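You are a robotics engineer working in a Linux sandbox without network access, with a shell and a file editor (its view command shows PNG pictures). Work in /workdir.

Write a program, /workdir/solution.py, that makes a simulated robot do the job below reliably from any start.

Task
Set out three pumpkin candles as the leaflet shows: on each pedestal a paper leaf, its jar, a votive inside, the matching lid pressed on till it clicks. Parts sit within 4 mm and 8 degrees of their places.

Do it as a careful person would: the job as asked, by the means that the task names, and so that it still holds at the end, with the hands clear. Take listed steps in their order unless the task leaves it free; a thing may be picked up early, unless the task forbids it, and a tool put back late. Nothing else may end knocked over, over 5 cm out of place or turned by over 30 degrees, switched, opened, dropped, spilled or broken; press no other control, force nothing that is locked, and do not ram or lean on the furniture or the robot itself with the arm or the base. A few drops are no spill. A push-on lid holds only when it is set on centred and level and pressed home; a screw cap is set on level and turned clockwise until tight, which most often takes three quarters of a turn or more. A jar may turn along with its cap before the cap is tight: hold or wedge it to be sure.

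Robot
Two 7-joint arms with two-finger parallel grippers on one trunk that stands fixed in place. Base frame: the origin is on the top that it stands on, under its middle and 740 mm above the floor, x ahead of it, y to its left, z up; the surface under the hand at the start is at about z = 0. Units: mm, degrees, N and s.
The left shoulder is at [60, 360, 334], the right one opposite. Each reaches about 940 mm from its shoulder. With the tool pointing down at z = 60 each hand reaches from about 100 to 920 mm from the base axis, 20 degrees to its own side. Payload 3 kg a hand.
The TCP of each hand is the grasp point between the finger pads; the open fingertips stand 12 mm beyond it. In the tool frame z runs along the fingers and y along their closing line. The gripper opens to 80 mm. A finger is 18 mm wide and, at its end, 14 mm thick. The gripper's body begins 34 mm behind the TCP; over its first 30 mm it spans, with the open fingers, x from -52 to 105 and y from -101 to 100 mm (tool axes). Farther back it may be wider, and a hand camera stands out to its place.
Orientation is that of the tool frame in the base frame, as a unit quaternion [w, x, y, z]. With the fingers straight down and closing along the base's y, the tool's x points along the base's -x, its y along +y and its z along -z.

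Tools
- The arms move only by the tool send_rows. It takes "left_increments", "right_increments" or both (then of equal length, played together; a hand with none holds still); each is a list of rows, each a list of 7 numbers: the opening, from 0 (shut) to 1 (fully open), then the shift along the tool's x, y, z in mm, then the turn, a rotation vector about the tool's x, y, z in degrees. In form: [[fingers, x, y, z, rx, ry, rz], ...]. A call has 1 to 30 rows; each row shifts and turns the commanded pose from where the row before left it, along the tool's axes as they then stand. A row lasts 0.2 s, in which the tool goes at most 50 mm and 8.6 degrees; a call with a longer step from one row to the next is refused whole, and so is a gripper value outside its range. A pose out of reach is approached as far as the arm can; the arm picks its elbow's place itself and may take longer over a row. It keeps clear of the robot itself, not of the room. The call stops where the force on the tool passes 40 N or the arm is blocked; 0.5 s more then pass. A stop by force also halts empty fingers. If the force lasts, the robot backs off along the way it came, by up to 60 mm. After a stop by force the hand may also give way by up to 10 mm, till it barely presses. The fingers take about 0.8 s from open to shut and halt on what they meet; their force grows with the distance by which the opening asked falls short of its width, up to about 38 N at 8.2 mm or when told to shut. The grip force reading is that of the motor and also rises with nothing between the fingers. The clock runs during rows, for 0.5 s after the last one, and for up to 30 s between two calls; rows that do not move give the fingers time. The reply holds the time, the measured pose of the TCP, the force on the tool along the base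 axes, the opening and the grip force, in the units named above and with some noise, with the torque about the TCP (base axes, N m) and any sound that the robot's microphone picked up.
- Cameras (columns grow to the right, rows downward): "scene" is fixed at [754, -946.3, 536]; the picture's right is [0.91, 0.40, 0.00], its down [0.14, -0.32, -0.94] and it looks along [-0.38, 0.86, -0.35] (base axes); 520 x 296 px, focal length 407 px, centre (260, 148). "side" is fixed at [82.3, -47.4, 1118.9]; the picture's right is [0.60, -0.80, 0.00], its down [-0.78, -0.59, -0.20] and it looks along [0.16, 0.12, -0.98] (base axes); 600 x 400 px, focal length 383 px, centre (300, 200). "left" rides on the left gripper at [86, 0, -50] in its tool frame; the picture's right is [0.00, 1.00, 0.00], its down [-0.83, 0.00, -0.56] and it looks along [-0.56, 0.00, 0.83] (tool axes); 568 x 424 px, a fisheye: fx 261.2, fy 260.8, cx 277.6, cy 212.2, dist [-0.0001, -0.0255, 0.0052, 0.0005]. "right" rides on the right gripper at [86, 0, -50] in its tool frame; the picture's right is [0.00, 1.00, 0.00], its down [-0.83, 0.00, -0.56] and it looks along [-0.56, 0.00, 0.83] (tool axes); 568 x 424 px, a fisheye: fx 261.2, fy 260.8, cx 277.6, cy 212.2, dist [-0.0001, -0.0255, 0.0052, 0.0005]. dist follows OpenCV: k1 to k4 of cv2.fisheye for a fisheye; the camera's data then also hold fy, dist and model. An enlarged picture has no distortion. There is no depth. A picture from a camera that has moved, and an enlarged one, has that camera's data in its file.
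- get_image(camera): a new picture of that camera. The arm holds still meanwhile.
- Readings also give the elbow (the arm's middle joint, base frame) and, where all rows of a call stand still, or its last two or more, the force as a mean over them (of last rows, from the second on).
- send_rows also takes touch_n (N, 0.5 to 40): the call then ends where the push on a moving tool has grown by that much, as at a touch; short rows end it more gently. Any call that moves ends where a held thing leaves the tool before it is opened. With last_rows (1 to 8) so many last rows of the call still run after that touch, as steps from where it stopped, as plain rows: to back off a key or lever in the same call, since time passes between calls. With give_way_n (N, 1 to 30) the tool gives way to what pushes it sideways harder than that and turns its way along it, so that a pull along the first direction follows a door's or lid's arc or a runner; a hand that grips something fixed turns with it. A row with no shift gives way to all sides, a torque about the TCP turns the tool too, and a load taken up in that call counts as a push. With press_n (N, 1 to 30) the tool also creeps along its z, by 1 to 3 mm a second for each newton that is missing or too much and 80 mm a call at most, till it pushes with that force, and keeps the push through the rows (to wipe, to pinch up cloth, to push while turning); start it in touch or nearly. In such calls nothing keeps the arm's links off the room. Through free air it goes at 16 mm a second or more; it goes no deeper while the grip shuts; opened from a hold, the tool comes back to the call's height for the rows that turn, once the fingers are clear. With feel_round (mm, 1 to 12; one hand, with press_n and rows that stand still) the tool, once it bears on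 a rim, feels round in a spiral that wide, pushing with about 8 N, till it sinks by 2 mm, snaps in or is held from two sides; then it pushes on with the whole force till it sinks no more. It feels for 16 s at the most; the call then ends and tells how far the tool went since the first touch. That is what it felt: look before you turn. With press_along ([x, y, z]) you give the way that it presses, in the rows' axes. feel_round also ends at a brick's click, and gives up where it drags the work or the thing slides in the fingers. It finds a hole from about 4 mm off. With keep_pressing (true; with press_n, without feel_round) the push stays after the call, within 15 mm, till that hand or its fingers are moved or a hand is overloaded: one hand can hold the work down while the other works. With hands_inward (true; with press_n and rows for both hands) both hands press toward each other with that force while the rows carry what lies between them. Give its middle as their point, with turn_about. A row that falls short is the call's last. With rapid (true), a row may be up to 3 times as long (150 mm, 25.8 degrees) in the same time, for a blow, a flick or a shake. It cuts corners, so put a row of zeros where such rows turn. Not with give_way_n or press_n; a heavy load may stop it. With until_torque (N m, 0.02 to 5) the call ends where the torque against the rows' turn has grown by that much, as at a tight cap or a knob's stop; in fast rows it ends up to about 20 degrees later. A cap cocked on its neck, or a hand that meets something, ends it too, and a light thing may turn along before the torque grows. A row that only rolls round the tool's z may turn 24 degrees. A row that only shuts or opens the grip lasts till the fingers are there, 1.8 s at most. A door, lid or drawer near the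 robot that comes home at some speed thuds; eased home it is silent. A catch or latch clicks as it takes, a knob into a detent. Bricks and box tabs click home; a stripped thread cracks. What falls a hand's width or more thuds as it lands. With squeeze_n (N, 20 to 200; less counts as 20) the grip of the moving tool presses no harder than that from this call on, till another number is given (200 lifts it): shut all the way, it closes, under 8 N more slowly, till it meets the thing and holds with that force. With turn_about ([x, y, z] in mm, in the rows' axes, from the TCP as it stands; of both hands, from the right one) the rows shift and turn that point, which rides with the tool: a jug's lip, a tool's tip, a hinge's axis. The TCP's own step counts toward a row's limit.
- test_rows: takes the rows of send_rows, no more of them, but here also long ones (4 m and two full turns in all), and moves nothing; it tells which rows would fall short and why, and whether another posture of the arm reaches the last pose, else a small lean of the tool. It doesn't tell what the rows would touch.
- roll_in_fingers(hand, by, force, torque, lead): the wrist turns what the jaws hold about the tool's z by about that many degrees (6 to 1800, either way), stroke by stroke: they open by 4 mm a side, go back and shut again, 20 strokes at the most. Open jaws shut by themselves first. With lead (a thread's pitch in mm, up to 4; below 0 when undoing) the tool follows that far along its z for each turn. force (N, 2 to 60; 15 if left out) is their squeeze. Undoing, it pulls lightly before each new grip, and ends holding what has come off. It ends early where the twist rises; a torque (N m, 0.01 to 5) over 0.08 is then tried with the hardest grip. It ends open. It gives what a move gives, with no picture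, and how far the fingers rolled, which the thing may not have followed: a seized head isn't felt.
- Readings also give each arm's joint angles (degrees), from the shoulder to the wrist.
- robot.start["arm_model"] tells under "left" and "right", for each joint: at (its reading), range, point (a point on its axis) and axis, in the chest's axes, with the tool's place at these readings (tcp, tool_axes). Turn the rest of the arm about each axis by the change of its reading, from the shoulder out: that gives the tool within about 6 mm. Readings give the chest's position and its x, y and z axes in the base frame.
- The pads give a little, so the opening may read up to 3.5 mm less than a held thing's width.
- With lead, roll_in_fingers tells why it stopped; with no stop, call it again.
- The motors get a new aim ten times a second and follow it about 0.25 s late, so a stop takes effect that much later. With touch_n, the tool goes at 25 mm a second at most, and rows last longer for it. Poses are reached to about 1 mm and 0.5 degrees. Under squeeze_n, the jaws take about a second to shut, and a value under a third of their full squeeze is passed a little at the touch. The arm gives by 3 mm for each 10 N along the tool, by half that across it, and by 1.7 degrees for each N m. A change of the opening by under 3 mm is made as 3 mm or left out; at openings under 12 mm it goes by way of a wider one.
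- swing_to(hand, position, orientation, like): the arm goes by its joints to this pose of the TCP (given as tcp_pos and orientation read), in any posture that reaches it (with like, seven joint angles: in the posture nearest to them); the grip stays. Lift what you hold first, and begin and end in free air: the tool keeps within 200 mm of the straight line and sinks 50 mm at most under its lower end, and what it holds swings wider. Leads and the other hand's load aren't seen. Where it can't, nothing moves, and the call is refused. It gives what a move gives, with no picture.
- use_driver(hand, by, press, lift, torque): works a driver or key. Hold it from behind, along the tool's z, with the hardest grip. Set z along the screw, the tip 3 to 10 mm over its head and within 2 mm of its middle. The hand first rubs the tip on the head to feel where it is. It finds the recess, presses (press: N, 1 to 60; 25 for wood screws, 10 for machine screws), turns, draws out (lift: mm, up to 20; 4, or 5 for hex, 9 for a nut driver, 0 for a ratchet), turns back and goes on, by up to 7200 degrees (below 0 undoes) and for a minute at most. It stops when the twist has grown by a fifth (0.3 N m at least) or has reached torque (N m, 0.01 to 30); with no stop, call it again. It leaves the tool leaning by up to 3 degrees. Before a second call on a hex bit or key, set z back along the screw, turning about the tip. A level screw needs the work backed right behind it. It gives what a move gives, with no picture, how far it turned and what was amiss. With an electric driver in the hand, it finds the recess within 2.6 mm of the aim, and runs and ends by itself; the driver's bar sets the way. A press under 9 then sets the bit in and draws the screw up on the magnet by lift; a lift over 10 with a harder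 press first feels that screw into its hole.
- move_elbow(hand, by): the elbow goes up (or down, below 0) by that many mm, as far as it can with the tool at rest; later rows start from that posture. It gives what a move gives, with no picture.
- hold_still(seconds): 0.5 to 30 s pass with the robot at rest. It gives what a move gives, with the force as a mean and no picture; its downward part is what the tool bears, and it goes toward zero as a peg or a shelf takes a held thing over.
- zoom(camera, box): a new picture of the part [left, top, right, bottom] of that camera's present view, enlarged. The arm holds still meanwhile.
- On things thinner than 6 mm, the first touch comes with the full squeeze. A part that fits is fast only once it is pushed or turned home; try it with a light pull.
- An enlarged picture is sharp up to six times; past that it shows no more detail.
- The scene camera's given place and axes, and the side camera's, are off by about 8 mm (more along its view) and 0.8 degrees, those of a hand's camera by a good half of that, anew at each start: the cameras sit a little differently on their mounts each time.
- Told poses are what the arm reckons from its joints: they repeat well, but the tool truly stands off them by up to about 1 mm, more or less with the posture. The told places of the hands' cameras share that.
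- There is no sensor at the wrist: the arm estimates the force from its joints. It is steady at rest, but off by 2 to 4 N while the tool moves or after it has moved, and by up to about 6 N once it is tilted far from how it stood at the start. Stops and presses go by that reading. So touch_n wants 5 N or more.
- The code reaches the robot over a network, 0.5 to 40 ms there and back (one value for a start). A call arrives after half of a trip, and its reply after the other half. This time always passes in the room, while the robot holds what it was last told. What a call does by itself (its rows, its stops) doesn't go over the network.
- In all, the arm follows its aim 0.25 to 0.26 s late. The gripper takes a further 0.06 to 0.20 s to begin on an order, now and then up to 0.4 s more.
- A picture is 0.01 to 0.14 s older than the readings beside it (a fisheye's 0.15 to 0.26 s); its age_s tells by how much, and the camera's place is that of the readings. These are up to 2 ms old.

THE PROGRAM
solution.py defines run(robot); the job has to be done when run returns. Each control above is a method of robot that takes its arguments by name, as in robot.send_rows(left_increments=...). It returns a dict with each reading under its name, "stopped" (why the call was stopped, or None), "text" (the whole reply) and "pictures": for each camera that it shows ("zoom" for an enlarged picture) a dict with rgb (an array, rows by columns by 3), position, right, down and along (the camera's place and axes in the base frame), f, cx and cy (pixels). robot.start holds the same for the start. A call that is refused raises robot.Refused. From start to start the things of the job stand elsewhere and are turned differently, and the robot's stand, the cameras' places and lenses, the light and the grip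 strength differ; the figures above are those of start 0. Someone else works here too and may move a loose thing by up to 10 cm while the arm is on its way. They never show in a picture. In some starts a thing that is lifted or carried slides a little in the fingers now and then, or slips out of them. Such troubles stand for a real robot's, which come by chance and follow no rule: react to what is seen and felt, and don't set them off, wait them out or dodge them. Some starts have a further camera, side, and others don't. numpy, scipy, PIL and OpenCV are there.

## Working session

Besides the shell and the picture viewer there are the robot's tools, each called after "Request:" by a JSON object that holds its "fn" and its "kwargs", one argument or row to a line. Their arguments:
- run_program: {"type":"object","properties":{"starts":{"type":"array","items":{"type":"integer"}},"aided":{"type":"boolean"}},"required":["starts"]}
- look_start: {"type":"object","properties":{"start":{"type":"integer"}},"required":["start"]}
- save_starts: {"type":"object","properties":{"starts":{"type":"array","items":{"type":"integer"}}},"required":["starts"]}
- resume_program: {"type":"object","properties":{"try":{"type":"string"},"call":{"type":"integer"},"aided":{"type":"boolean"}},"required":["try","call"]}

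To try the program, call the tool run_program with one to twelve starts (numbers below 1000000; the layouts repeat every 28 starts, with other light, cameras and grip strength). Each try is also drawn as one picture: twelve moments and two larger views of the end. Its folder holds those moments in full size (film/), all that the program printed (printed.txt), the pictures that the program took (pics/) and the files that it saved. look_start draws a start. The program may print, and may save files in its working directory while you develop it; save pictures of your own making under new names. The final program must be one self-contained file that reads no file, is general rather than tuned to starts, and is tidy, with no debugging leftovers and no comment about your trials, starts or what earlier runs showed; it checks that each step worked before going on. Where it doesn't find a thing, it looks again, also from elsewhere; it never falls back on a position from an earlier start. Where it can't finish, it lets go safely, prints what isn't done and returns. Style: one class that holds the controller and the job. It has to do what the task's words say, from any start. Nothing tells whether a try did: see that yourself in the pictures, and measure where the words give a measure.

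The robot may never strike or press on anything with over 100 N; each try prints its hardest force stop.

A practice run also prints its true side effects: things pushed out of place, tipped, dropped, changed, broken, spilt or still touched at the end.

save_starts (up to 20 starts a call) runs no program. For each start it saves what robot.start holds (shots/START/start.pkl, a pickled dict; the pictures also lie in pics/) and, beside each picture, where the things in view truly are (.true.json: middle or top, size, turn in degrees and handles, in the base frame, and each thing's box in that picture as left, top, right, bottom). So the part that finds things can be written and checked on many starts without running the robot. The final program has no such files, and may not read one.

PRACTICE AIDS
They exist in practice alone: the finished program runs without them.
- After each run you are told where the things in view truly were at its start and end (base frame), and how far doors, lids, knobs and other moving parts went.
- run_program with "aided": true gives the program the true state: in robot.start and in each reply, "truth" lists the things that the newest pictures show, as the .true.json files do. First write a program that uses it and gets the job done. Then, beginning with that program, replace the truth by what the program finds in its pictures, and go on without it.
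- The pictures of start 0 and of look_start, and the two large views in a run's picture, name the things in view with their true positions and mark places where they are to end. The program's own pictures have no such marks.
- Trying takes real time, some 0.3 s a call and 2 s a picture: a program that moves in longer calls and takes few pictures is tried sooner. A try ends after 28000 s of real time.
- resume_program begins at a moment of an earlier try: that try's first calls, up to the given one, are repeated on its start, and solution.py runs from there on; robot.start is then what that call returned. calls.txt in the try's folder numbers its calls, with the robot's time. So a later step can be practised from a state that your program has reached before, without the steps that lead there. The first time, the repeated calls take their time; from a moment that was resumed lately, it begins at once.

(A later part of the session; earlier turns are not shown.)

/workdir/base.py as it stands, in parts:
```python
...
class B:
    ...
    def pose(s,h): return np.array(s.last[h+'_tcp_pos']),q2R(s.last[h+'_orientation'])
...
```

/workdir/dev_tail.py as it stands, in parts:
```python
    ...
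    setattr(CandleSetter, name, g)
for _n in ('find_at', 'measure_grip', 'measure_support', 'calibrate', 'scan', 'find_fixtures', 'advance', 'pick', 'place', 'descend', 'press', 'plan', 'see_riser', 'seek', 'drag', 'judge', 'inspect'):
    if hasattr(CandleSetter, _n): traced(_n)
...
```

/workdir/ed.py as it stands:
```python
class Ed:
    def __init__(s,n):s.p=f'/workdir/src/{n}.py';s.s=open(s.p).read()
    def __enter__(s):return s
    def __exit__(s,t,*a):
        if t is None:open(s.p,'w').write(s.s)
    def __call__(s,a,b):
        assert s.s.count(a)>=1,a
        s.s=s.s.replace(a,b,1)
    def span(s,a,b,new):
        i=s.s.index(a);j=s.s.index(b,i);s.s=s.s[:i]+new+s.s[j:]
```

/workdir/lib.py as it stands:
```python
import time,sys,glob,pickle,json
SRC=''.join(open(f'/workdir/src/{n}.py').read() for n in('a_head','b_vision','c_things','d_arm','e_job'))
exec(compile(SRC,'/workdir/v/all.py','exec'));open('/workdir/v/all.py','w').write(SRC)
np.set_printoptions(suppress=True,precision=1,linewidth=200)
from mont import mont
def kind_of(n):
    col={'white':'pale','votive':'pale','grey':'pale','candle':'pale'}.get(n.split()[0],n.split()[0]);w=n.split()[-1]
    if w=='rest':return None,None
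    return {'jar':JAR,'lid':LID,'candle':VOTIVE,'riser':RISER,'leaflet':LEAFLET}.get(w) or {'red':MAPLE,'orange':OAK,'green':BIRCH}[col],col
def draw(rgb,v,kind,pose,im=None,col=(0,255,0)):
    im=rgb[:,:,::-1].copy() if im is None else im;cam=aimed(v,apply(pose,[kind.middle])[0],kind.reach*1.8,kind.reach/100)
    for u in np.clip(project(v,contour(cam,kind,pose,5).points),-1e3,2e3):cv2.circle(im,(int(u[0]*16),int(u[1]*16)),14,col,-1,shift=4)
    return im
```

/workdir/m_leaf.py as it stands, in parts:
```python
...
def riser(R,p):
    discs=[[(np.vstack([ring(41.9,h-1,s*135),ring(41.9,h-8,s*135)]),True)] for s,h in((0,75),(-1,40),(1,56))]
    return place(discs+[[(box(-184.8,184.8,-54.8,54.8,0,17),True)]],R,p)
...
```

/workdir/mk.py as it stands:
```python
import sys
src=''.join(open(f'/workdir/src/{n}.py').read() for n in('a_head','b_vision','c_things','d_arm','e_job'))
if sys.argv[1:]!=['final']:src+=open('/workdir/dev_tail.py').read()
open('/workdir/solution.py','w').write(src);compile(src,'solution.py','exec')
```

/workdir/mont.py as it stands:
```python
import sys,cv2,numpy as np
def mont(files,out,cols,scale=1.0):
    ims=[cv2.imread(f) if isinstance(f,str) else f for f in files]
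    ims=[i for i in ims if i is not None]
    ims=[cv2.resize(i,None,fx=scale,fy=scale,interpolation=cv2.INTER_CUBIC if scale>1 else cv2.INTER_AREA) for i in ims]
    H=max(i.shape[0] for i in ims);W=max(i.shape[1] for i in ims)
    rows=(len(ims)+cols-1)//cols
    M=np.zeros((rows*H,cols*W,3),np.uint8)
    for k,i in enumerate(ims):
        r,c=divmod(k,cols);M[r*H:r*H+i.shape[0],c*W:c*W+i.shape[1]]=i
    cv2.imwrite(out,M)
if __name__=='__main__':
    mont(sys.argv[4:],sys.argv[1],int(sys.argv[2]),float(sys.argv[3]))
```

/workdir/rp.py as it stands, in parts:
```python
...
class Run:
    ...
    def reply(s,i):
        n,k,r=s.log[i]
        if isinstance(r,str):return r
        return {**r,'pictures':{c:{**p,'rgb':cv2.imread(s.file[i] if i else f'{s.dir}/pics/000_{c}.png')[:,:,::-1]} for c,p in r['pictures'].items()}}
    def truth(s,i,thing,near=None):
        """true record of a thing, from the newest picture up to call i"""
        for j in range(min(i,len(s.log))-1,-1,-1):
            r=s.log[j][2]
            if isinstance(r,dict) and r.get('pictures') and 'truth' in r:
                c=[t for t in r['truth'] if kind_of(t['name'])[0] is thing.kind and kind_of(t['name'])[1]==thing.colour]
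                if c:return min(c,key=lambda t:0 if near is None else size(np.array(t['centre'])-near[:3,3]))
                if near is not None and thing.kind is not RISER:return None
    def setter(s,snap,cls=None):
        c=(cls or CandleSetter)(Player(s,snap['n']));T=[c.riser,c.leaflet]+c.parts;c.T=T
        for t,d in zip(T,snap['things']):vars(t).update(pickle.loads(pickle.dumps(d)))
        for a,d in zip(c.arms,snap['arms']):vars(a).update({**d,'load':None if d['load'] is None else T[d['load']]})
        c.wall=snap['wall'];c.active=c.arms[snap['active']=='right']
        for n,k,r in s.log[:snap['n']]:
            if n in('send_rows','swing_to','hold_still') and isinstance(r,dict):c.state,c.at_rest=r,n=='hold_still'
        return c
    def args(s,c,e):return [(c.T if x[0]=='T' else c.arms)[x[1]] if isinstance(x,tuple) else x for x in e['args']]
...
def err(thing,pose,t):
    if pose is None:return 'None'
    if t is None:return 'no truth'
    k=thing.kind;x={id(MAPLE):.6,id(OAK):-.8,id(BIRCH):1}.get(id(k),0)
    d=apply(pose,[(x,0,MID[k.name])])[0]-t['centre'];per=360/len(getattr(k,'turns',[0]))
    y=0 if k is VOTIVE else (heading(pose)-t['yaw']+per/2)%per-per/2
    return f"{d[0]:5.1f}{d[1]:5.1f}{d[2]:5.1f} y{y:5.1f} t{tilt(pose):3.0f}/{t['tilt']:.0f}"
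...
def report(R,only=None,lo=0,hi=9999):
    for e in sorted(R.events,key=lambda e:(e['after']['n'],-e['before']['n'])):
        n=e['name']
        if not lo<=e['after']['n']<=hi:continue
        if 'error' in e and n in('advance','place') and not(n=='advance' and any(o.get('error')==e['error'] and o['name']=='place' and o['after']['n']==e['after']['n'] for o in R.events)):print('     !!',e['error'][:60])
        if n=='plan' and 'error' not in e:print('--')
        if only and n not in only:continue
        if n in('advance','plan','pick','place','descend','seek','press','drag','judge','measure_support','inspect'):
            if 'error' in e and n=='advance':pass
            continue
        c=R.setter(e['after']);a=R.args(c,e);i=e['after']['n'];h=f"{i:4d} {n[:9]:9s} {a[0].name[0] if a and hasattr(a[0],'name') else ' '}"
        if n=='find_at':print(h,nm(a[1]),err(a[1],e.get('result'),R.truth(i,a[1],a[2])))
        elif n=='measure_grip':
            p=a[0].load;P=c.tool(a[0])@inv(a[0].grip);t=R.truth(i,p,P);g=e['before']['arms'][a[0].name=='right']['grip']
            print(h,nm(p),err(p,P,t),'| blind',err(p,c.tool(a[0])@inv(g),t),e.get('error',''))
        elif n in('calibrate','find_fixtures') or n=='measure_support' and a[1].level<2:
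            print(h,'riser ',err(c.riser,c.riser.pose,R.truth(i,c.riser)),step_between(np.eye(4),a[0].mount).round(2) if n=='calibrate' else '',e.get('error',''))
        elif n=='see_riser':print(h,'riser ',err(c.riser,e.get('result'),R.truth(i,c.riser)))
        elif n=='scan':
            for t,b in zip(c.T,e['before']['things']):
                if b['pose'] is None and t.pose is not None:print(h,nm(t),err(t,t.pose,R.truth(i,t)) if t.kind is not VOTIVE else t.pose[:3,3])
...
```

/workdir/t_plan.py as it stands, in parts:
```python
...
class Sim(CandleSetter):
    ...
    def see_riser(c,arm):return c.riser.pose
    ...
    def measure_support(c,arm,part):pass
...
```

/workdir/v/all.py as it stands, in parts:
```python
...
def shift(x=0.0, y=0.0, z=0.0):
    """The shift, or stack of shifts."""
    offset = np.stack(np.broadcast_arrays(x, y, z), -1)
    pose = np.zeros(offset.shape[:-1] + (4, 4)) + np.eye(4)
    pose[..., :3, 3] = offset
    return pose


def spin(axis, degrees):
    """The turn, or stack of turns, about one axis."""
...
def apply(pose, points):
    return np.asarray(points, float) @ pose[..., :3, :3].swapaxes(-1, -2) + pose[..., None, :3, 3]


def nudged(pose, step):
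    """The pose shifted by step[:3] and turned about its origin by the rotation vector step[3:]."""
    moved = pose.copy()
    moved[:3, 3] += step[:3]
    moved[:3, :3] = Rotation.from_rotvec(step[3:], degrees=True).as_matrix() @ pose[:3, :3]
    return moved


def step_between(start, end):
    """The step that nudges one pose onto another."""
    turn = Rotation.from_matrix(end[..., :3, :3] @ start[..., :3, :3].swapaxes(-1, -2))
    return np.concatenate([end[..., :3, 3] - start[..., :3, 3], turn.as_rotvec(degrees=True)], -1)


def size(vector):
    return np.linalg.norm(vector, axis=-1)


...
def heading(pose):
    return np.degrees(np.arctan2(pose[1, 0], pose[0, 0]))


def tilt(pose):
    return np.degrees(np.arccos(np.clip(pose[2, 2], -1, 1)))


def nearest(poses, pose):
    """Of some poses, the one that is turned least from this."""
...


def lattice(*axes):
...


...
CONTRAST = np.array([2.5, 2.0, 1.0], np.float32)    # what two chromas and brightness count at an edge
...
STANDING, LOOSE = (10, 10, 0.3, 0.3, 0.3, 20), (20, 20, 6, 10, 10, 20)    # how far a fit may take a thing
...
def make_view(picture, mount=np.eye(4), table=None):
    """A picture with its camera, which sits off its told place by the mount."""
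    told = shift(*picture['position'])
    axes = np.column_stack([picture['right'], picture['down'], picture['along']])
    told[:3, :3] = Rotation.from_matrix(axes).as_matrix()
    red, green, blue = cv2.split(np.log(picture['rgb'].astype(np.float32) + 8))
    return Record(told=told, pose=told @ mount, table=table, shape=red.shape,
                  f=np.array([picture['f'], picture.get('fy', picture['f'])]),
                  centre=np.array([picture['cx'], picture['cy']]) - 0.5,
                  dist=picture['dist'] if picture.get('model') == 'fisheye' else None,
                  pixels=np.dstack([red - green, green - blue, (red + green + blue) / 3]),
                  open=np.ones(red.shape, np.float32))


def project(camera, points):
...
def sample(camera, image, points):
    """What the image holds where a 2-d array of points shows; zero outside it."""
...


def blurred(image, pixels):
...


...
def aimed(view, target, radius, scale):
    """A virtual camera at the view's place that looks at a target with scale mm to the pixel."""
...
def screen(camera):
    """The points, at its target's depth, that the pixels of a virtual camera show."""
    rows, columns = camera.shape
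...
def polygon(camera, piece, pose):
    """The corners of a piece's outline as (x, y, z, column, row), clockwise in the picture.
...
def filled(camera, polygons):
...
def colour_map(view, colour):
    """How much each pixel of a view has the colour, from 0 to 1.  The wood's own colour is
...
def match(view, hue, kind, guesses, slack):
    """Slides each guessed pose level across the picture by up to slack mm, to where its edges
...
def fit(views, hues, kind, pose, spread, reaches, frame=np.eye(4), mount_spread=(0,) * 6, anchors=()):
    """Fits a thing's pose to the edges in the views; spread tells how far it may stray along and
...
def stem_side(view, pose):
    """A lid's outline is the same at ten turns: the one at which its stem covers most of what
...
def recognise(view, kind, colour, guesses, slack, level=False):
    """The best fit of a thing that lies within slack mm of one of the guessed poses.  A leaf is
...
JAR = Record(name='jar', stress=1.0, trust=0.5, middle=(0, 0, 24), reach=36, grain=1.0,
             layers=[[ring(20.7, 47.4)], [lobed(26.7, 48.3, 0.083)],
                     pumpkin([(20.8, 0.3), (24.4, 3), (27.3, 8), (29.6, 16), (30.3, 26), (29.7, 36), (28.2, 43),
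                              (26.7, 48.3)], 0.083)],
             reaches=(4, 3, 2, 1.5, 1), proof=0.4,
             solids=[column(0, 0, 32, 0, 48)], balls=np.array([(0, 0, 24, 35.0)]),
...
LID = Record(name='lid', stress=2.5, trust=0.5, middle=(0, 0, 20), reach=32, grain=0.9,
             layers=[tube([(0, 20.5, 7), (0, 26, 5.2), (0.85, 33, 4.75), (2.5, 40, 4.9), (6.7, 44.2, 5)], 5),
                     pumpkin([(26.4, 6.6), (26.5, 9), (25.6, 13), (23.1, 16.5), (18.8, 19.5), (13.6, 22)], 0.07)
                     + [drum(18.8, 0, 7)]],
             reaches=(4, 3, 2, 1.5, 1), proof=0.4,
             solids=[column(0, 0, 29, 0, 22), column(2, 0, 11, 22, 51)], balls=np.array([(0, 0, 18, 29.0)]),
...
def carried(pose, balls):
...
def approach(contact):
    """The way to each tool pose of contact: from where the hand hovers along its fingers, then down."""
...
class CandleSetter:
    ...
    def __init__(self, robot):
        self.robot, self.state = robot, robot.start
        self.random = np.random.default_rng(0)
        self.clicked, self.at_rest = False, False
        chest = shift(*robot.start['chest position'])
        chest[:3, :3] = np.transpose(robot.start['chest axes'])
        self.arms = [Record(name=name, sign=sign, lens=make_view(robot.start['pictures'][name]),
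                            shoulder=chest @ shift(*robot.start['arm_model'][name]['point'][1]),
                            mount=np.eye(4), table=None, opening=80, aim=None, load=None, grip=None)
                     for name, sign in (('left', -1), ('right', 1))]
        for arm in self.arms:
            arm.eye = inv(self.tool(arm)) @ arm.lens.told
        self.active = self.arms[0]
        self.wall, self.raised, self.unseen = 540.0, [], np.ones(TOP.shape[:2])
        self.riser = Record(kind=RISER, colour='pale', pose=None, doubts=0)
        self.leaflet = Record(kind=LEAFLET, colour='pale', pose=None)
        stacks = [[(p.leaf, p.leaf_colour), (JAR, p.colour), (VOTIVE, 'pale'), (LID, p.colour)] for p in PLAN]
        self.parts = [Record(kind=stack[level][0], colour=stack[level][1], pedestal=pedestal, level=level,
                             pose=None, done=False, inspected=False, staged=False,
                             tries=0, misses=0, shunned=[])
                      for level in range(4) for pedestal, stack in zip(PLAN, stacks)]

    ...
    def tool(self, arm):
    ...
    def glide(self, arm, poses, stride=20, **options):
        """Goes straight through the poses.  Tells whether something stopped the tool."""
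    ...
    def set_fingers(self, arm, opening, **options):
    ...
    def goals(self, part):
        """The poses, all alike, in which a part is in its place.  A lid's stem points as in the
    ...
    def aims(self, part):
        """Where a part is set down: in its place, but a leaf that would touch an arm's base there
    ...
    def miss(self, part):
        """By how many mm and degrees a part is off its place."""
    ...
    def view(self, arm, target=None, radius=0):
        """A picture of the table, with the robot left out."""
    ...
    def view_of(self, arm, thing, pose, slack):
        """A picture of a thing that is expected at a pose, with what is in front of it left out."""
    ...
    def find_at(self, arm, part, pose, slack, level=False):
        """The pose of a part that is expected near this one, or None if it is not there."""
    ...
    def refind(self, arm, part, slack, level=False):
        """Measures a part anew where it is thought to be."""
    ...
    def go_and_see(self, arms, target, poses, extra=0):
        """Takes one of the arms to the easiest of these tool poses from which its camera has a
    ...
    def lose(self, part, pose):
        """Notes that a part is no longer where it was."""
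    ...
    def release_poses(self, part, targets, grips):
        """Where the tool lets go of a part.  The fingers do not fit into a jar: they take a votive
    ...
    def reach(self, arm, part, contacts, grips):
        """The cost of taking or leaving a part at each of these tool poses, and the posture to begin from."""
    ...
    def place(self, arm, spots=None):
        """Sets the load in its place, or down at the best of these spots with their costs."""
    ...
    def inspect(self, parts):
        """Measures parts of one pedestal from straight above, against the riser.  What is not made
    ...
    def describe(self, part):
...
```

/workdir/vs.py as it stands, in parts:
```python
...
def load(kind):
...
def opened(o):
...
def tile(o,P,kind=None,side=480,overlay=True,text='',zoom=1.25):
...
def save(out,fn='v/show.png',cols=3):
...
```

View /workdir/v/show.png

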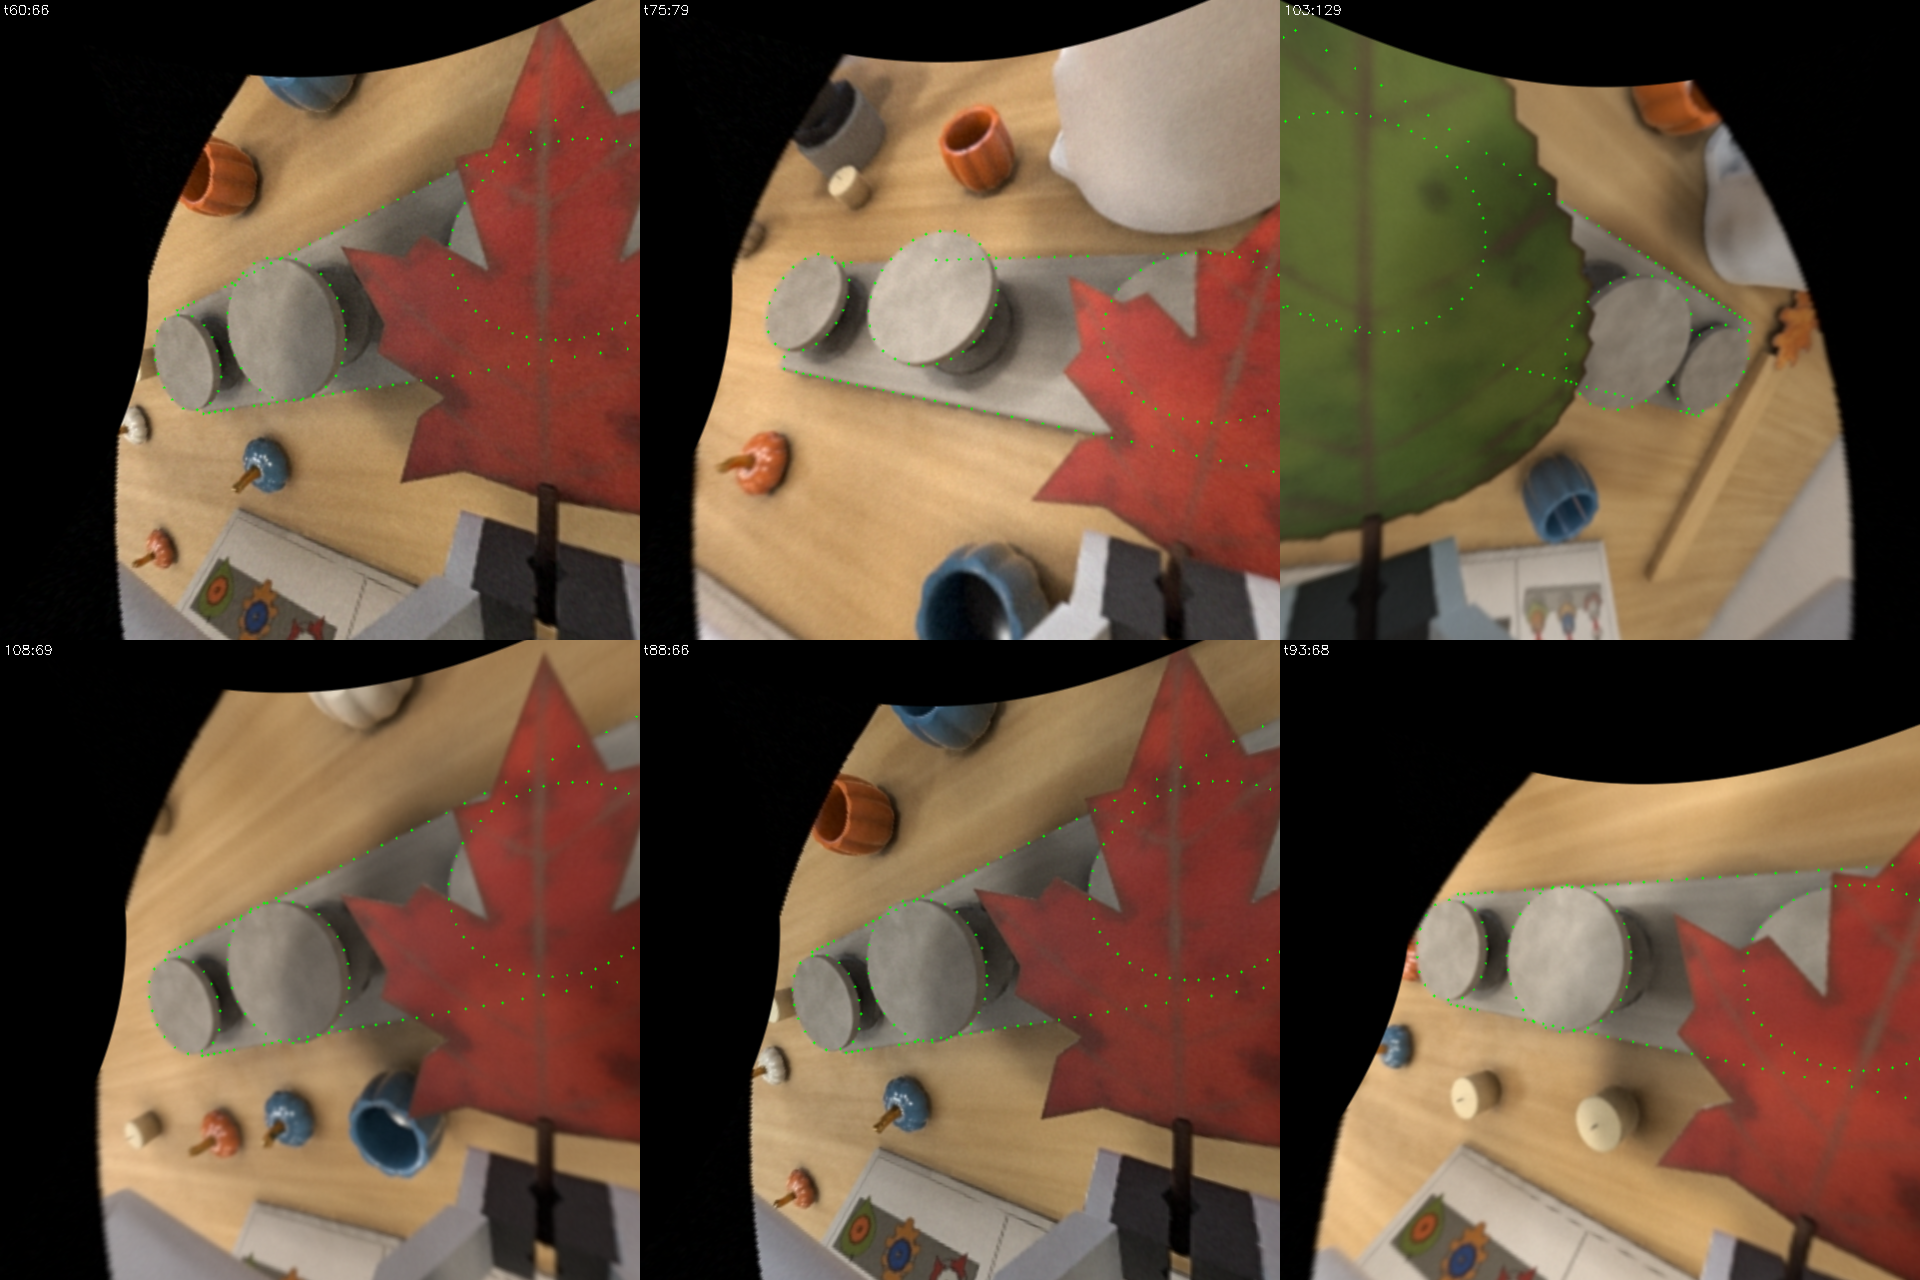

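```bash
cd /workdir; python rp.py 014_start108 300 460 find_at scan | head -40; cat > /tmp/a.py <<'EOF'
import sys;sys.path.insert(0,'/workdir')
from rp import *
D=pickle.load(open('mounts.pkl','rb'));R=Run('014_start108');M=D[R.dir][0]
for e in R.events:
    if e['name']=='find_at' and 318<e['after']['n']<470:
        c=R.setter(e['before']);a=R.args(c,e);a[0].mount=M[a[0].name]
        if a[1].kind is LID and a[1].colour=='pale':
            P=c.find_at(*a);print(e['after']['n'],err(a[1],P,R.truth(e['after']['n'],a[1],a[2])))
EOF
python /tmp/a.py
```

```text
 300 find_at   l palvot   0.4 -0.9  0.0 y  0.0 t  0/0
 310 find_at   l blujar   0.3 -1.3 -0.1 y -1.3 t  0/0
--
 320 find_at   l palvot   0.2 -1.1  0.1 y  0.0 t  0/0
--
 326 find_at   r pallid   1.3 -2.8 -0.2 y107.6 t  0/0
     !! it lies otherwise than it seemed
--
 330 find_at   r pallid   0.6 -2.4 -0.2 y -1.1 t  0/0
     !! it lies otherwise than it seemed
--
 334 find_at   r pallid   1.4 -2.8 -0.5 y106.8 t  1/0
     !! it lies otherwise than it seemed
 340 find_at   r oralid   0.4 -0.7 -0.2 y -1.5 t  0/0
 350 find_at   r orajar  -0.0 -1.3  0.1 y -0.8 t  0/0
--
 361 find_at   r oralid   0.4 -0.0 -0.0 y -0.9 t  0/0
 365 find_at   r blulid  -0.0 -0.2 -0.2 y -0.1 t  0/0
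 375 find_at   r blujar   1.1 -0.5 -0.1 y -1.4 t  0/0
--
 386 find_at   r blulid   0.5 -0.5 -0.1 y  1.5 t  0/0
--
 392 find_at   r pallid   0.7 -1.8 -0.4 y -1.1 t  1/0
     !! it lies otherwise than it seemed
--
 396 find_at   r pallid   1.0 -2.4 -0.6 y106.9 t  1/0
     !! it lies otherwise than it seemed
--
 400 find_at   r pallid   0.4 -2.1 -0.5 y -1.1 t  1/0
     !! it lies otherwise than it seemed
--
 404 find_at   r pallid   1.3 -2.2 -0.6 y106.9 t  1/0
     !! it lies otherwise than it seemed
--
 408 find_at   r pallid   0.5 -2.2 -0.6 y -1.4 t  1/0
     !! it lies otherwise than it seemed
--
 412 find_at   r pallid   1.1 -2.3 -0.7 y107.4 t  1/0
     !! it lies otherwise than it seemed
--
326   0.3 -0.2 -0.0 y -0.1 t  0/0
330   0.2 -0.0 -0.2 y -0.4 t  0/0
334   0.2  0.0 -0.2 y -0.5 t  0/0
392   0.0  0.1 -0.4 y-38.1 t  1/0
396   0.1  0.2 -0.4 y -0.6 t  1/0
400  -0.2  0.2 -0.5 y-38.1 t  1/0
404   0.2  0.2 -0.3 y -0.8 t  1/0
408  -0.1 -0.0 -0.6 y-38.1 t  1/0
412   0.2 -0.1 -0.5 y -0.6 t  1/0
416  -0.4  0.3 -0.6 y-38.1 t  1/0
420   0.2  0.1 -0.5 y -0.8 t  1/0
424  -0.2  0.4 -0.6 y-38.0 t  1/0
428   0.1  0.2 -0.5 y -0.7 t  1/0
432  -0.2  0.2 -0.7 y-38.2 t  1/0
```

```bash
cd /workdir; cat > /tmp/a.py <<'EOF'
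import sys;sys.path.insert(0,'/workdir')
from vs import *
D=pickle.load(open('mounts.pkl','rb'));R=Run('014_start108');M=D[R.dir][0];out=[]
for e in R.events:
    if e['name']=='find_at' and e['after']['n'] in(326,392,396):
        c=R.setter(e['before']);a=R.args(c,e);a[0].mount=M[a[0].name]
        v=c.view_of(a[0],a[1],a[2],14);v.rgb=c.robot.last['rgb'];t=R.truth(e['after']['n'],a[1],a[2]);G=shift(*t['centre'][:2])@spin(Z,t['yaw']);hue=colour_map(v,'pale')
        F=[fit([v],[hue],LID,P,STANDING,(2,1.5,1)) for P in G@JAR.turns]
        print([round(f.evidence) for f in F]);o=Record(view=vars(v),run='   ',n=e['after']['n'],kind=LID)
        out+=[tile(o,F[0].pose),tile(o,F[1].pose),tile(o,F[-1].pose)]
save(out)
EOF
python /tmp/a.py
```

```text
[161, 99, 129, 113, 98, 85, 82, 81, 86, 106]
[117, 87, 88, 83, 61, 62, 74, 60, 81, 95]
[161, 101, 131, 98, 83, 90, 89, 76, 84, 101]
```

View /workdir/v/show.png

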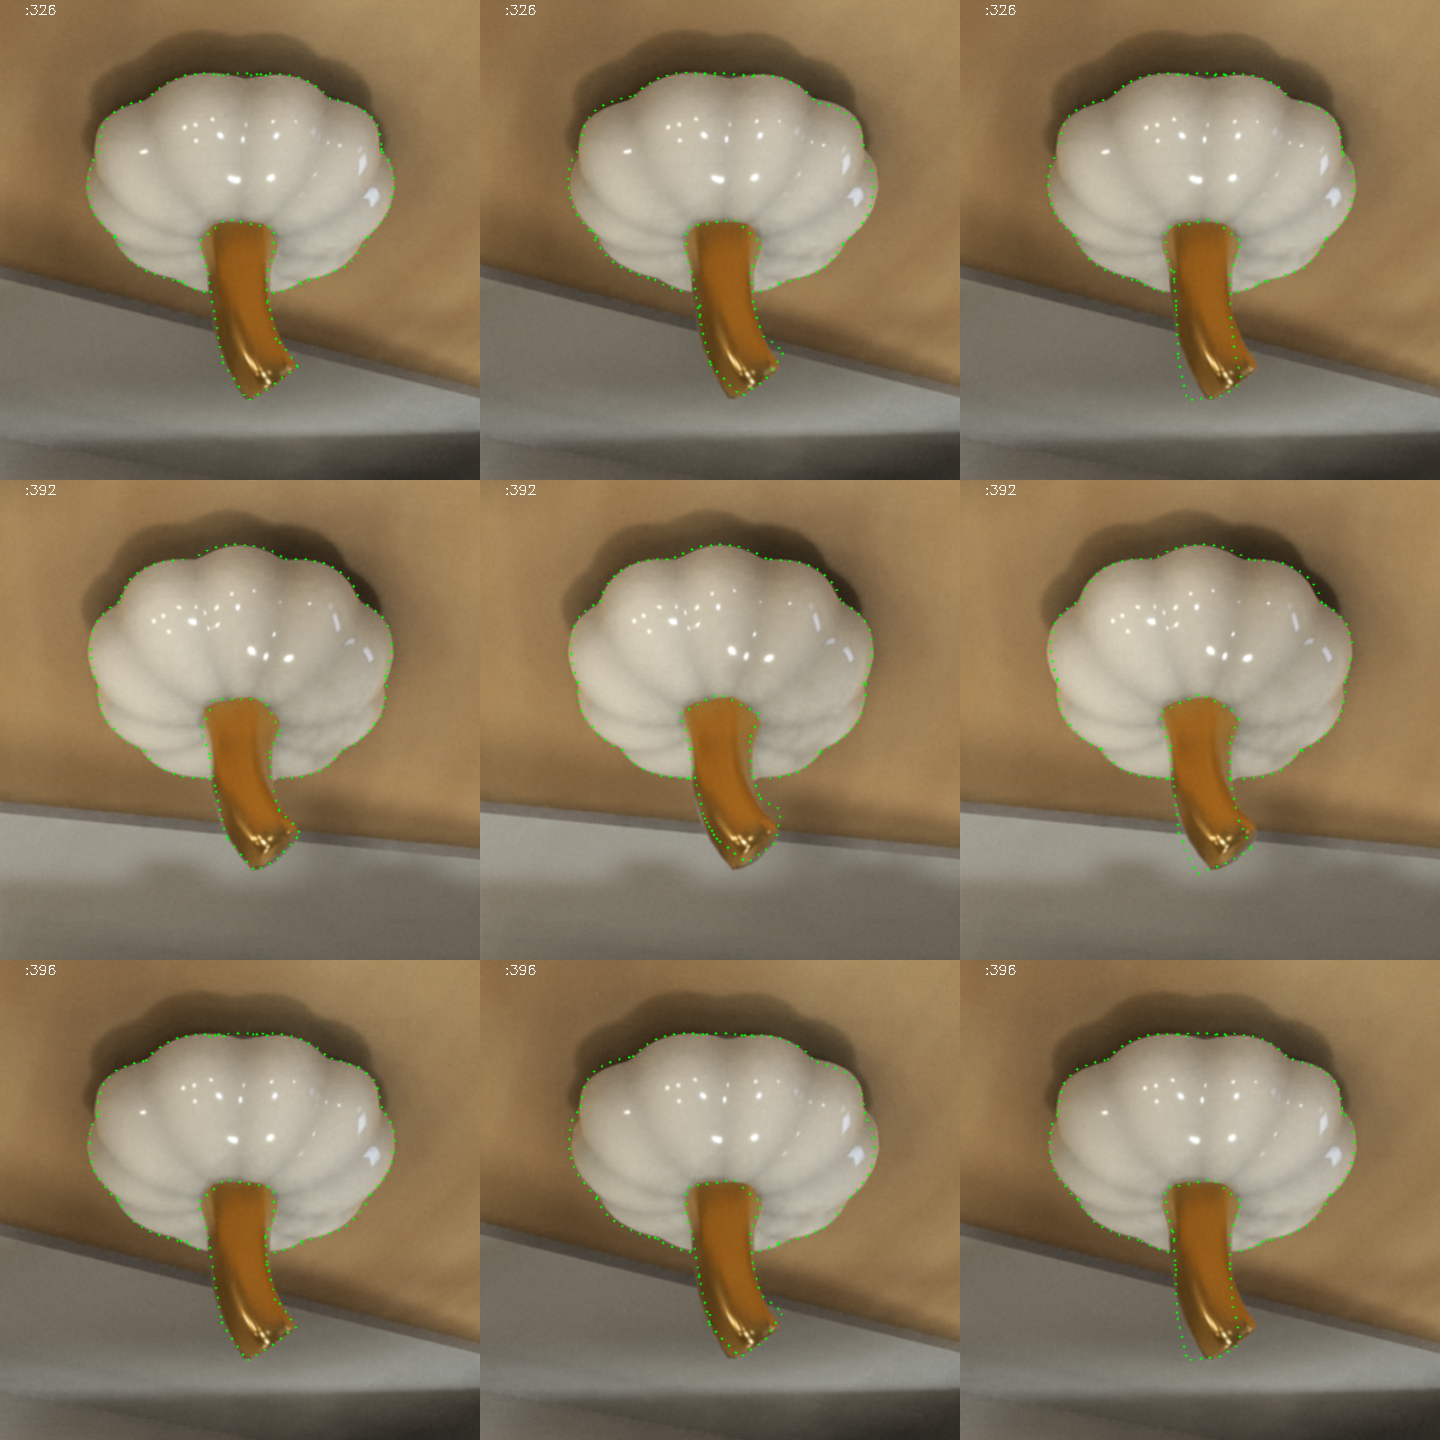

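```bash
cd /workdir; cat > t_stem.py <<'EOF'
from vs import *
import lib
def scores(view,pose):
    camera = aimed(view, apply(pose, [LID.middle])[0], LID.reach * 1.2, 0.4)
    pixels, usable = (sample(view, image, screen(camera)) for image in (view.pixels, view.open))
    stem, dome = LID.layers
    def mask(pieces, turn):return usable * filled(camera, [polygon(camera, piece, turn) for piece in pieces])
    cover = mask(dome, pose) > 0
    unlike = (pixels - np.median(pixels[cover], 0)) * CONTRAST
    glint = blurred(unlike[..., 2] > 0.3, 1.5) > 0.1
    odd = (np.minimum(size(unlike), 1.0) - 0.45) * cover * ~glint
    gold = np.clip(1.5 - size((pixels[..., :2] - view.table - (0.13, 0.38)) / (0.16, 0.28)), 0, 1) - 0.3
    return np.array([(odd * mask(stem, turn) + gold * mask(stem[-1:], turn)).sum()*.16 for turn in pose @ JAR.turns])
rows=[]
def one(v,hue,G,tag):
    P=fit([v],[hue],LID,G,STANDING,(4,3,2,1.5,1)).pose
    rows.append((tag,scores(v,P),np.array([fit([v],[hue],LID,Q,STANDING,(1.5,1)).evidence for Q in P@JAR.turns])))
if sys.argv[1]=='0':
    for o in load('lid'):
        if not o.held:v,hue=opened(o);one(v,hue,o.truth,(o.run,o.n,o.colour,round(o.dist)))
else:
    D=pickle.load(open('mounts.pkl','rb'))
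    for d,(M,ri) in D.items():
        R=Run(d)
        for e in R.events:
            if e['name']!='scan':continue
            c=R.setter(e['after']);arm=R.args(c,e)[0]
            for t,b in zip(c.T,e['before']['things']):
                if t.kind is LID and b['pose'] is None and t.pose is not None:
                    best=None
                    for i in range(e['before']['n'],e['after']['n']):
                        if R.log[i][0]=='zoom':
                            r=R.reply(i);v=make_view({**r['pictures']['zoom'],'position':(c.tool(arm)@arm.eye)[:3,3]},M[arm.name],arm.table);k=size(project(v,t.pose[:3,3]+[0,0,20])-284)
                            tr=R.truth(i+1,t,t.pose)
                            if tr and(best is None or k<best[0]):best=k,v,tr,i
                    if best and best[0]<150:
                        _,v,tr,i=best;one(v,colour_map(v,t.colour),shift(*tr['centre'][:2])@spin(Z,tr['yaw']),(d[5:],i,t.colour,round(size(v.pose[:3,3]-t.pose[:3,3]))))
pickle.dump(rows,open(f'v/stem{sys.argv[1]}.pkl','wb'))
EOF
python t_stem.py 0 & python t_stem.py 1; wait; python - <<'EOF'
import pickle,numpy as np
for i in(0,1):
    rows=pickle.load(open(f'/workdir/v/stem{i}.pkl','rb'));print(len(rows))
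    for w in(0,.5,1,2,4,100):
        m=np.array([(lambda s:(s[0]-s[1:].max())/np.hypot(1,w))(r[2]+w*r[1]) for r in rows]);print(w,(m<0).sum(),np.sort(m)[:6].round(1),np.median(m).round(1))
EOF
```

```text
86
0 9 [-18.2 -17.7 -11.5  -7.2  -7.   -6.1] 26.0
0.5 0 [ 2.9  7.6  9.5 11.9 12.8 14.8] 32.7
1 0 [ 9.9 15.5 16.8 18.2 18.4 20.4] 36.3
2 0 [11.2 11.9 12.8 13.7 14.  15.9] 35.0
4 0 [ 7.6  7.9  8.3  8.9 10.4 10.6] 32.7
100 0 [2.9 3.1 3.1 3.3 3.4 3.4] 27.4
38
0 0 [ 2.2  3.3  6.2 12.  12.7 15.2] 24.1
0.5 0 [10.6 21.3 21.4 22.1 22.2 22.5] 39.4
1 0 [12.4 19.6 20.5 21.6 22.8 24.3] 38.1
2 0 [12.9 14.4 16.8 18.9 20.4 20.5] 32.7
4 0 [ 9.9 12.5 13.3 15.  15.9 16. ] 27.6
100 0 [ 4.6  6.7  6.9  8.4  8.8 10.7] 19.2
```

```bash
cd /workdir; python - <<'EOF'
from ed import Ed
with Ed('b_vision') as r:
    r('''def stem_side(view, pose):
    """A lid's outline is the same at ten turns: the one at which its stem covers most of what
    is not coloured like its dome, and the stem's cap most gold."""''','''def stem_side(view, hue, pose):
    """A lid's dome is the same at ten turns: the one at which its stem's edges agree best, the
    stem covers most of what is not coloured like the dome, and its cap most gold."""''')
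    r('''    return max(pose @ JAR.turns, key=lambda turn: (odd * mask(stem, turn) + gold * mask(stem[-1:], turn)).sum())
''','''
    def merit(turn):
        coloured = (odd * mask(stem, turn) + gold * mask(stem[-1:], turn)).sum() * camera.scale ** 2
        return coloured + fit([view], [hue], LID, turn, STANDING, (1.5, 1)).evidence

    return max(pose @ JAR.turns, key=merit)
''')
    r.span('def recognise(','def table_edge','''def recognise(view, kind, colour, guesses, slack, level=False):
    """The best fit of a thing that lies within slack mm of one of the guessed poses.  A leaf is
    held to the guess's height and slope only if it is known to be level; else it is laid flat on
    the table or on the leaf rest where that fits as well."""
    def refine(pose, flat=level):
        standing = flat or (kind.name != 'leaf' and tilt(pose) < 5)
        return fit([view], [hue], kind, pose, STANDING if standing else LOOSE, kind.reaches)

    hue = colour_map(view, colour)
    best = max(map(refine, match(view, hue, kind, guesses, slack)[:4]), key=lambda found: found.evidence)
    if kind is LID:
        return refine(stem_side(view, hue, best.pose))
    for height in FLOORS if kind.name == 'leaf' else ():
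        if abs(best.pose[2, 3] - height) < 5 and tilt(best.pose) < 4:
            flat = refine(shift(*best.pose[:2, 3], height) @ spin(Z, heading(best.pose)), True)
            return flat if flat.quality > best.quality - 0.1 else best
    return best


''')
    r("TOP = lattice(","FLOORS = (0, 16)                                    # the heights of the table and of the leaf rest\nTOP = lattice(")
with Ed('c_things') as r:
    r("def hold(x, tip, width, squeeze, leans, more=(), askew=0.0, behind=0.0):","def hold(x, tip, width, squeeze, leans, more=(), askew=0.0, behind=0.0, twists=False):")
    r('''    cost of closing along x instead of y, behind that of having the camera on the side of -x."""''','''    cost of closing along x instead of y, behind that of having the camera on the side of -x.
    What twists in the fingers when gripped askew is not fit to be set in its place that way."""''')
    r("    return Record(grips=grips, stance=stance, yaw=yaw, cost=cost, width=width, squeeze=squeeze,\n                  opening=min(80, width + 28))",
      "    return Record(grips=grips, stance=stance, yaw=yaw, cost=cost, unfit=30.0 * twists * (yaw % 180 > 0),\n                  width=width, squeeze=squeeze, opening=min(80, width + 28))")
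    r("LEANS, askew=15.0))","LEANS, askew=15.0, twists=True))")
with Ed('e_job') as r:
    r.span("    GOOD = (2.3","\n    def __init__","""    LIMITS = ((2.3, 4.5), (3.0, 6.0), (3.7, 7.5))    # mm and degrees by which a part may be seen to miss its
                                                     # place: at first, and as correcting it does not help
""")
    r("    TRIES = 14                   # for each part","    TRIES = 14                                       # for each part")
    r("pose=None, done=False, inspected=False, staged=False,\n                             tries=0","pose=None, mounted=False, done=False, staged=False, tries=0")
    r("part.pose, part.done = None, False","part.pose, part.mounted, part.done = None, False, False")
    r('''        """The cost of taking or leaving a part at each of these tool poses, and the posture to begin from."""
        ways = approach(contacts)
        load = carried(ways @ inv(grips)[..., None, :, :], part.kind.balls)''','''        """The cost of gripping a part at each of these tool poses, and the posture to begin from.
        With the grips given, the part goes along on the way up or down."""
        ways = approach(contacts)
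        load = None if grips is None else carried(ways @ inv(grips)[..., None, :, :], part.kind.balls)''')
    r("def reach(self, arm, part, contacts, grips):","def reach(self, arm, part, contacts, grips=None):")
    r("self.release_poses(part, self.goals(part)[0], hold.grips)","self.release_poses(part, self.aims(part)[0], hold.grips)")
    r("zip(hold.grips, begin, take + hold.cost + steep, leave + hold.cost)]","zip(hold.grips, begin, take + hold.cost + steep,\n                                                       leave + hold.cost + hold.unfit)]")
    r.span("        self.refind(arm, part, 14)\n        off =","    def drag","""        self.refind(arm, part, 14, part.mounted)
        if size(step_between(expected, part.pose)) > 20:
            raise RuntimeError('it lies otherwise than it seemed')

""")
    r('''    def pick(self, arm, part, grip, posture):
        hold''','''    def grasp(self, arm, part, grip, posture):
        """Closes the fingers on a part, and returns the way up."""
        hold''')
    r('''        arm.load, arm.grip, part.pose = part, grip @ short, None
        self.glide(arm, way_up)
''','''        arm.load, arm.grip = part, grip @ short
        return way_up

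    def let_go(self, arm, pose, way_up):
        part, arm.load = arm.load, None
        part.pose = pose
        self.set_fingers(arm, part.kind.hold.opening)
        self.glide(arm, way_up)

    def pick(self, arm, part, grip, posture):
        way_up = self.grasp(arm, part, grip, posture)
        part.pose, part.mounted, part.done = None, False, False
        self.glide(arm, way_up)

    def nudge(self, part):
        """Corrects a part that sits nearly right by a short move, in which the arm's own errors
        cancel.  A closed jar is moved by its lid; a leaf that carries a jar is slid."""
        stack = self.stack(part)
        riders = [other for other in stack[part.level:] if other.mounted]
        handle = riders[-1] if part.kind is JAR else part
        step = step_between(part.pose, nearest(self.aims(part), part.pose)) * [1, 1, 0, 0, 0, 1]
        correction, hold = nudged(part.pose, step) @ inv(part.pose), handle.kind.hold
        choices = []
        for arm in self.arms:
            cost, begin = self.reach(arm, handle, handle.pose @ hold.grips)
            cost += self.reach(arm, handle, correction @ handle.pose @ hold.grips)[0] + hold.cost + hold.unfit
            choices.append((cost.min(), begin[cost.argmin()], hold.grips[cost.argmin()], arm))
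        cost, posture, grip, arm = min(choices, key=lambda choice: choice[0])
        if np.isinf(cost):
            raise RuntimeError('no grip reaches it')
        way_up = self.grasp(arm, handle, grip, posture)
        for rider in riders:
            rider.pose = correction @ rider.pose
        contact, lift = handle.pose @ arm.grip, shift(z=0 if handle is not riders[-1] else 2)
        self.glide(arm, [lift @ self.tool(arm), lift @ contact, contact], 2, touch_n=10)
        self.let_go(arm, handle.pose, [correction @ pose for pose in way_up])
        self.judge(part)
''')
    r.span("    def measure_support(self","    def downward","""    def measure_support(self, arm, part):
        \"\"\"Looks at what the part is to be set on or into, and returns where to aim from here.
        The load hides much of the riser, so that this look at it counts only half.\"\"\"
        if part.level >= 2:
            self.refind(arm, self.stack(part)[1], 8)
            return self.aims(part)
        seat = shift(part.pedestal.x)
        return shift(*step_between(self.riser.pose @ seat, self.see_riser(arm) @ seat)[:2] / 2) @ self.aims(part)

""")
    r("""            self.measure_support(arm, part)
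            target = self.aims(part)[best]
""","""            target = self.measure_support(arm, part)[best]
""")
    r("""        arm.load, part.pose = None, target
        self.set_fingers(arm, part.kind.hold.opening)
        self.glide(arm, way_up)
        if spots is None:
            self.judge(part)
        else:
""","""        self.let_go(arm, target, way_up)
        if spots is None:
            self.check(part)
        else:
""")
    r.span("""        arm.load = None
        self.set_fingers(arm, part.kind.hold.opening)
        self.lose(part, tool)""","    def inspect","""        self.let_go(arm, None, [tool])
        self.lose(part, tool)

""")
    r.span("        for part in parts:\n            part.inspected = False","    # ---- the job","""        for slack in (10, 25, 45):
            arm = self.go_and_see(self.arms, middle, poses, extra)
            extra += 20 * (size(step_between(poses, self.tool(arm))[:, 3:]) < 70)
            correction = self.riser.pose @ inv(self.see_riser(arm))
            for part in parts:
                pose = self.find_at(arm, part, part.pose, slack, level=True)
                if pose is not None:
                    part.pose, parts = correction @ pose, [other for other in parts if other is not part]
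            if not parts:
                return
        self.lose(parts[0], parts[0].pose)
        raise RuntimeError(f'the {self.describe(parts[0])} is not on its pedestal')

    def judge(self, part):
        \"\"\"Measures the leaf and the jar on a pedestal where this part has been moved.  A closed jar
        is where its lid is.\"\"\"
        leaf, jar, _, lid = self.stack(part)
        self.inspect([other for other in (lid if lid.mounted else jar, leaf) if other.mounted])
        if lid.mounted:
            jar.pose[:2, 3] = lid.pose[:2, 3]
        for other in (leaf, jar):
            if other.mounted:
                off, turned = self.miss(other)
                limits = self.LIMITS[min(other.misses // 2 + other.done, 2)]
                other.done = off < limits[0] and turned < limits[1]
                if not other.done:
                    other.misses += 1
                    print(f'{self.describe(other)}: it sits {off:.1f} mm and {turned:.0f} degrees off')

    def check(self, part):
        \"\"\"Checks a part that has just been set in its place.  A votive that is seen in its jar goes
        with the jar from then on.\"\"\"
        votive = self.stack(part)[2]
        if part is votive:
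            self.inspect([part])
            part.done, part.pose = True, None
            return
        if part.kind is LID and not self.clicked:
            self.inspect([part])
            raise RuntimeError('it did not click')
        part.mounted, part.done = True, part.kind is LID
        self.judge(part)
        if part.kind is JAR and votive.done:
            votive.pose = self.goals(votive)[0]
            self.check(votive)

""")
    r.span("        jar = self.stack(part)[1]\n        if part.level == 0 and jar","        choice = self.plan","""        jar = self.stack(part)[1]
        if part.mounted and (max(self.miss(part)) < 15 or self.stack(part)[3].mounted):
            return self.nudge(part)
        if part.level == 0 and jar.mounted:
            part, aside = jar, True
""")
EOF
sed -i "s/'drag', 'judge', 'inspect')/'drag', 'judge', 'inspect', 'nudge', 'check')/" dev_tail.py; sed -i "s/'measure_support','inspect'):/'measure_support','inspect','nudge','check'):/" rp.py
python mk.py; cat tp.sh t_plan.py
```

```text
export OMP_NUM_THREADS=1; A=($@); n=$((${#A[@]}/2))
(timeout 550 python t_plan.py ${A[@]:0:$n} 2>&1| awk '!s[$0]++' > /tmp/a.txt &  timeout 550 python t_plan.py ${A[@]:$n} 2>&1| awk '!s[$0]++' > /tmp/b.txt; wait); cat /tmp/a.txt /tmp/b.txt | sed -E 's/[a-zA-Z]{4}:[lr][0-9]+\/[0-5]\+[0-5] //g' | tr '\n' ' ' | sed 's/==/\n==/g; s/All three candles are set out./OK/g'
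from lib import *
from tr import truth
class Fake:
    Refused=KeyError
    def __init__(s,st):s.start=st;s.st={k:v for k,v in st.items() if k!='pictures'};s.st['stopped']=None;s.t=0;s.n=0
    def set(s,arm,q):
        T=tool_pose(arm,q);h=arm.name;s.st={**s.st,h+'_joint angles':list(q),h+'_tcp_pos':list(T[:3,3]),h+'_orientation':list(Rotation.from_matrix(T[:3,:3]).as_quat(scalar_first=True))}
    def swing_to(s,hand,position,orientation,like):
        arm=s.c.arms[hand=='right'];s.t+=.7+np.abs(s.c.joints(arm)-like).max()/35;s.n+=1;s.set(arm,np.array(like));return s.st
    def test_rows(s,**k):return {'text':'every row is in reach'}
    def send_rows(s,**k):
        for arm in s.c.arms:
            rows=k.get(arm.name+'_increments')
            if not rows:continue
            T=s.c.tool(arm);W=[]
            for r in rows:T=T@nudged(np.eye(4),np.array(r[1:],float));W.append(T)
            q,ok=follow(arm,s.c.joints(arm)[None],np.array(W)[None]);s.set(arm,q[0,-1]);s.t+=.5+.2*len(rows)
            s.st[arm.name+'_gripper_width']=max(rows[-1][0]*80,s.w)
            if k.get('press_n',0)>10:s.c.clicked=True
        return s.st
class Sim(CandleSetter):
    def seek(c,*a):pass
    def survey(c,posture):
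        for t in c.T:
            k,col=kind_of(t['name'])
            if k is None:continue
            P=shift(*t['centre'][:2],max(0,t['centre'][2]-14) if k.name=='leaf' else 0)@spin(Z,t['yaw'])
            pass
            if k is JAR and t['tilt']>45:P=shift(*t['centre'][:2])@spin(Z,156)@shift(-24,0,27)@spin(Y,87)@spin(Z,18)
            th=next(x for x in [c.riser,c.leaflet]+c.parts if x.kind is k and x.colour==col and x.pose is None);th.pose=P
        c.wall=c.riser.pose[1,3]+ 650 if c.riser.pose[1,3]>0 else 534
        for p in c.parts:
            if p.pose is None:p.pose=c.goals(p)[0];p.done=True
        c.raised=[p.pose[:3,3] for p in c.things() if p.pose[2,3]>5]
        for a in c.arms:c.robot.set(a,PARKED)
    def find_at(c,arm,part,pose,slack,level=False):return pose
    def measure_grip(c,arm):return True
    def see_riser(c,arm):return c.riser.pose
    def drag(c,part):c.log.append('DRAG');super().drag(part)
    def measure_support(c,arm,part):pass
    def plan(c,part,aside=False):
        r=super().plan(part,aside)
        if r is None:return r
        c.robot.w=part.kind.hold.width
        l=np.degrees(np.arccos(np.clip(-r.grip[2,2],-1,1)))
        c.log.append(f"{c.describe(part)[:3]}{part.kind.name[0].upper()}:{r.arm.name[0]}{l:.0f}"+(f"/{r.take:.0f}+{r.leave:.0f}" if r.spots is None else f"/{r.take:.0f}>>"));return r
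for s in map(int,sys.argv[1:]):
    f=Fake(pickle.load(open(f'shots/{s}/start.pkl','rb')));c=f.c=Sim(f);c.T=truth(s);c.log=[];t=time.time();print('==',s,end=' ');c.run()
    print('  ',' '.join(c.log),f'| cpu {time.time()-t:.0f} robot {f.t:.0f} swings {f.n}',flush=True)
```

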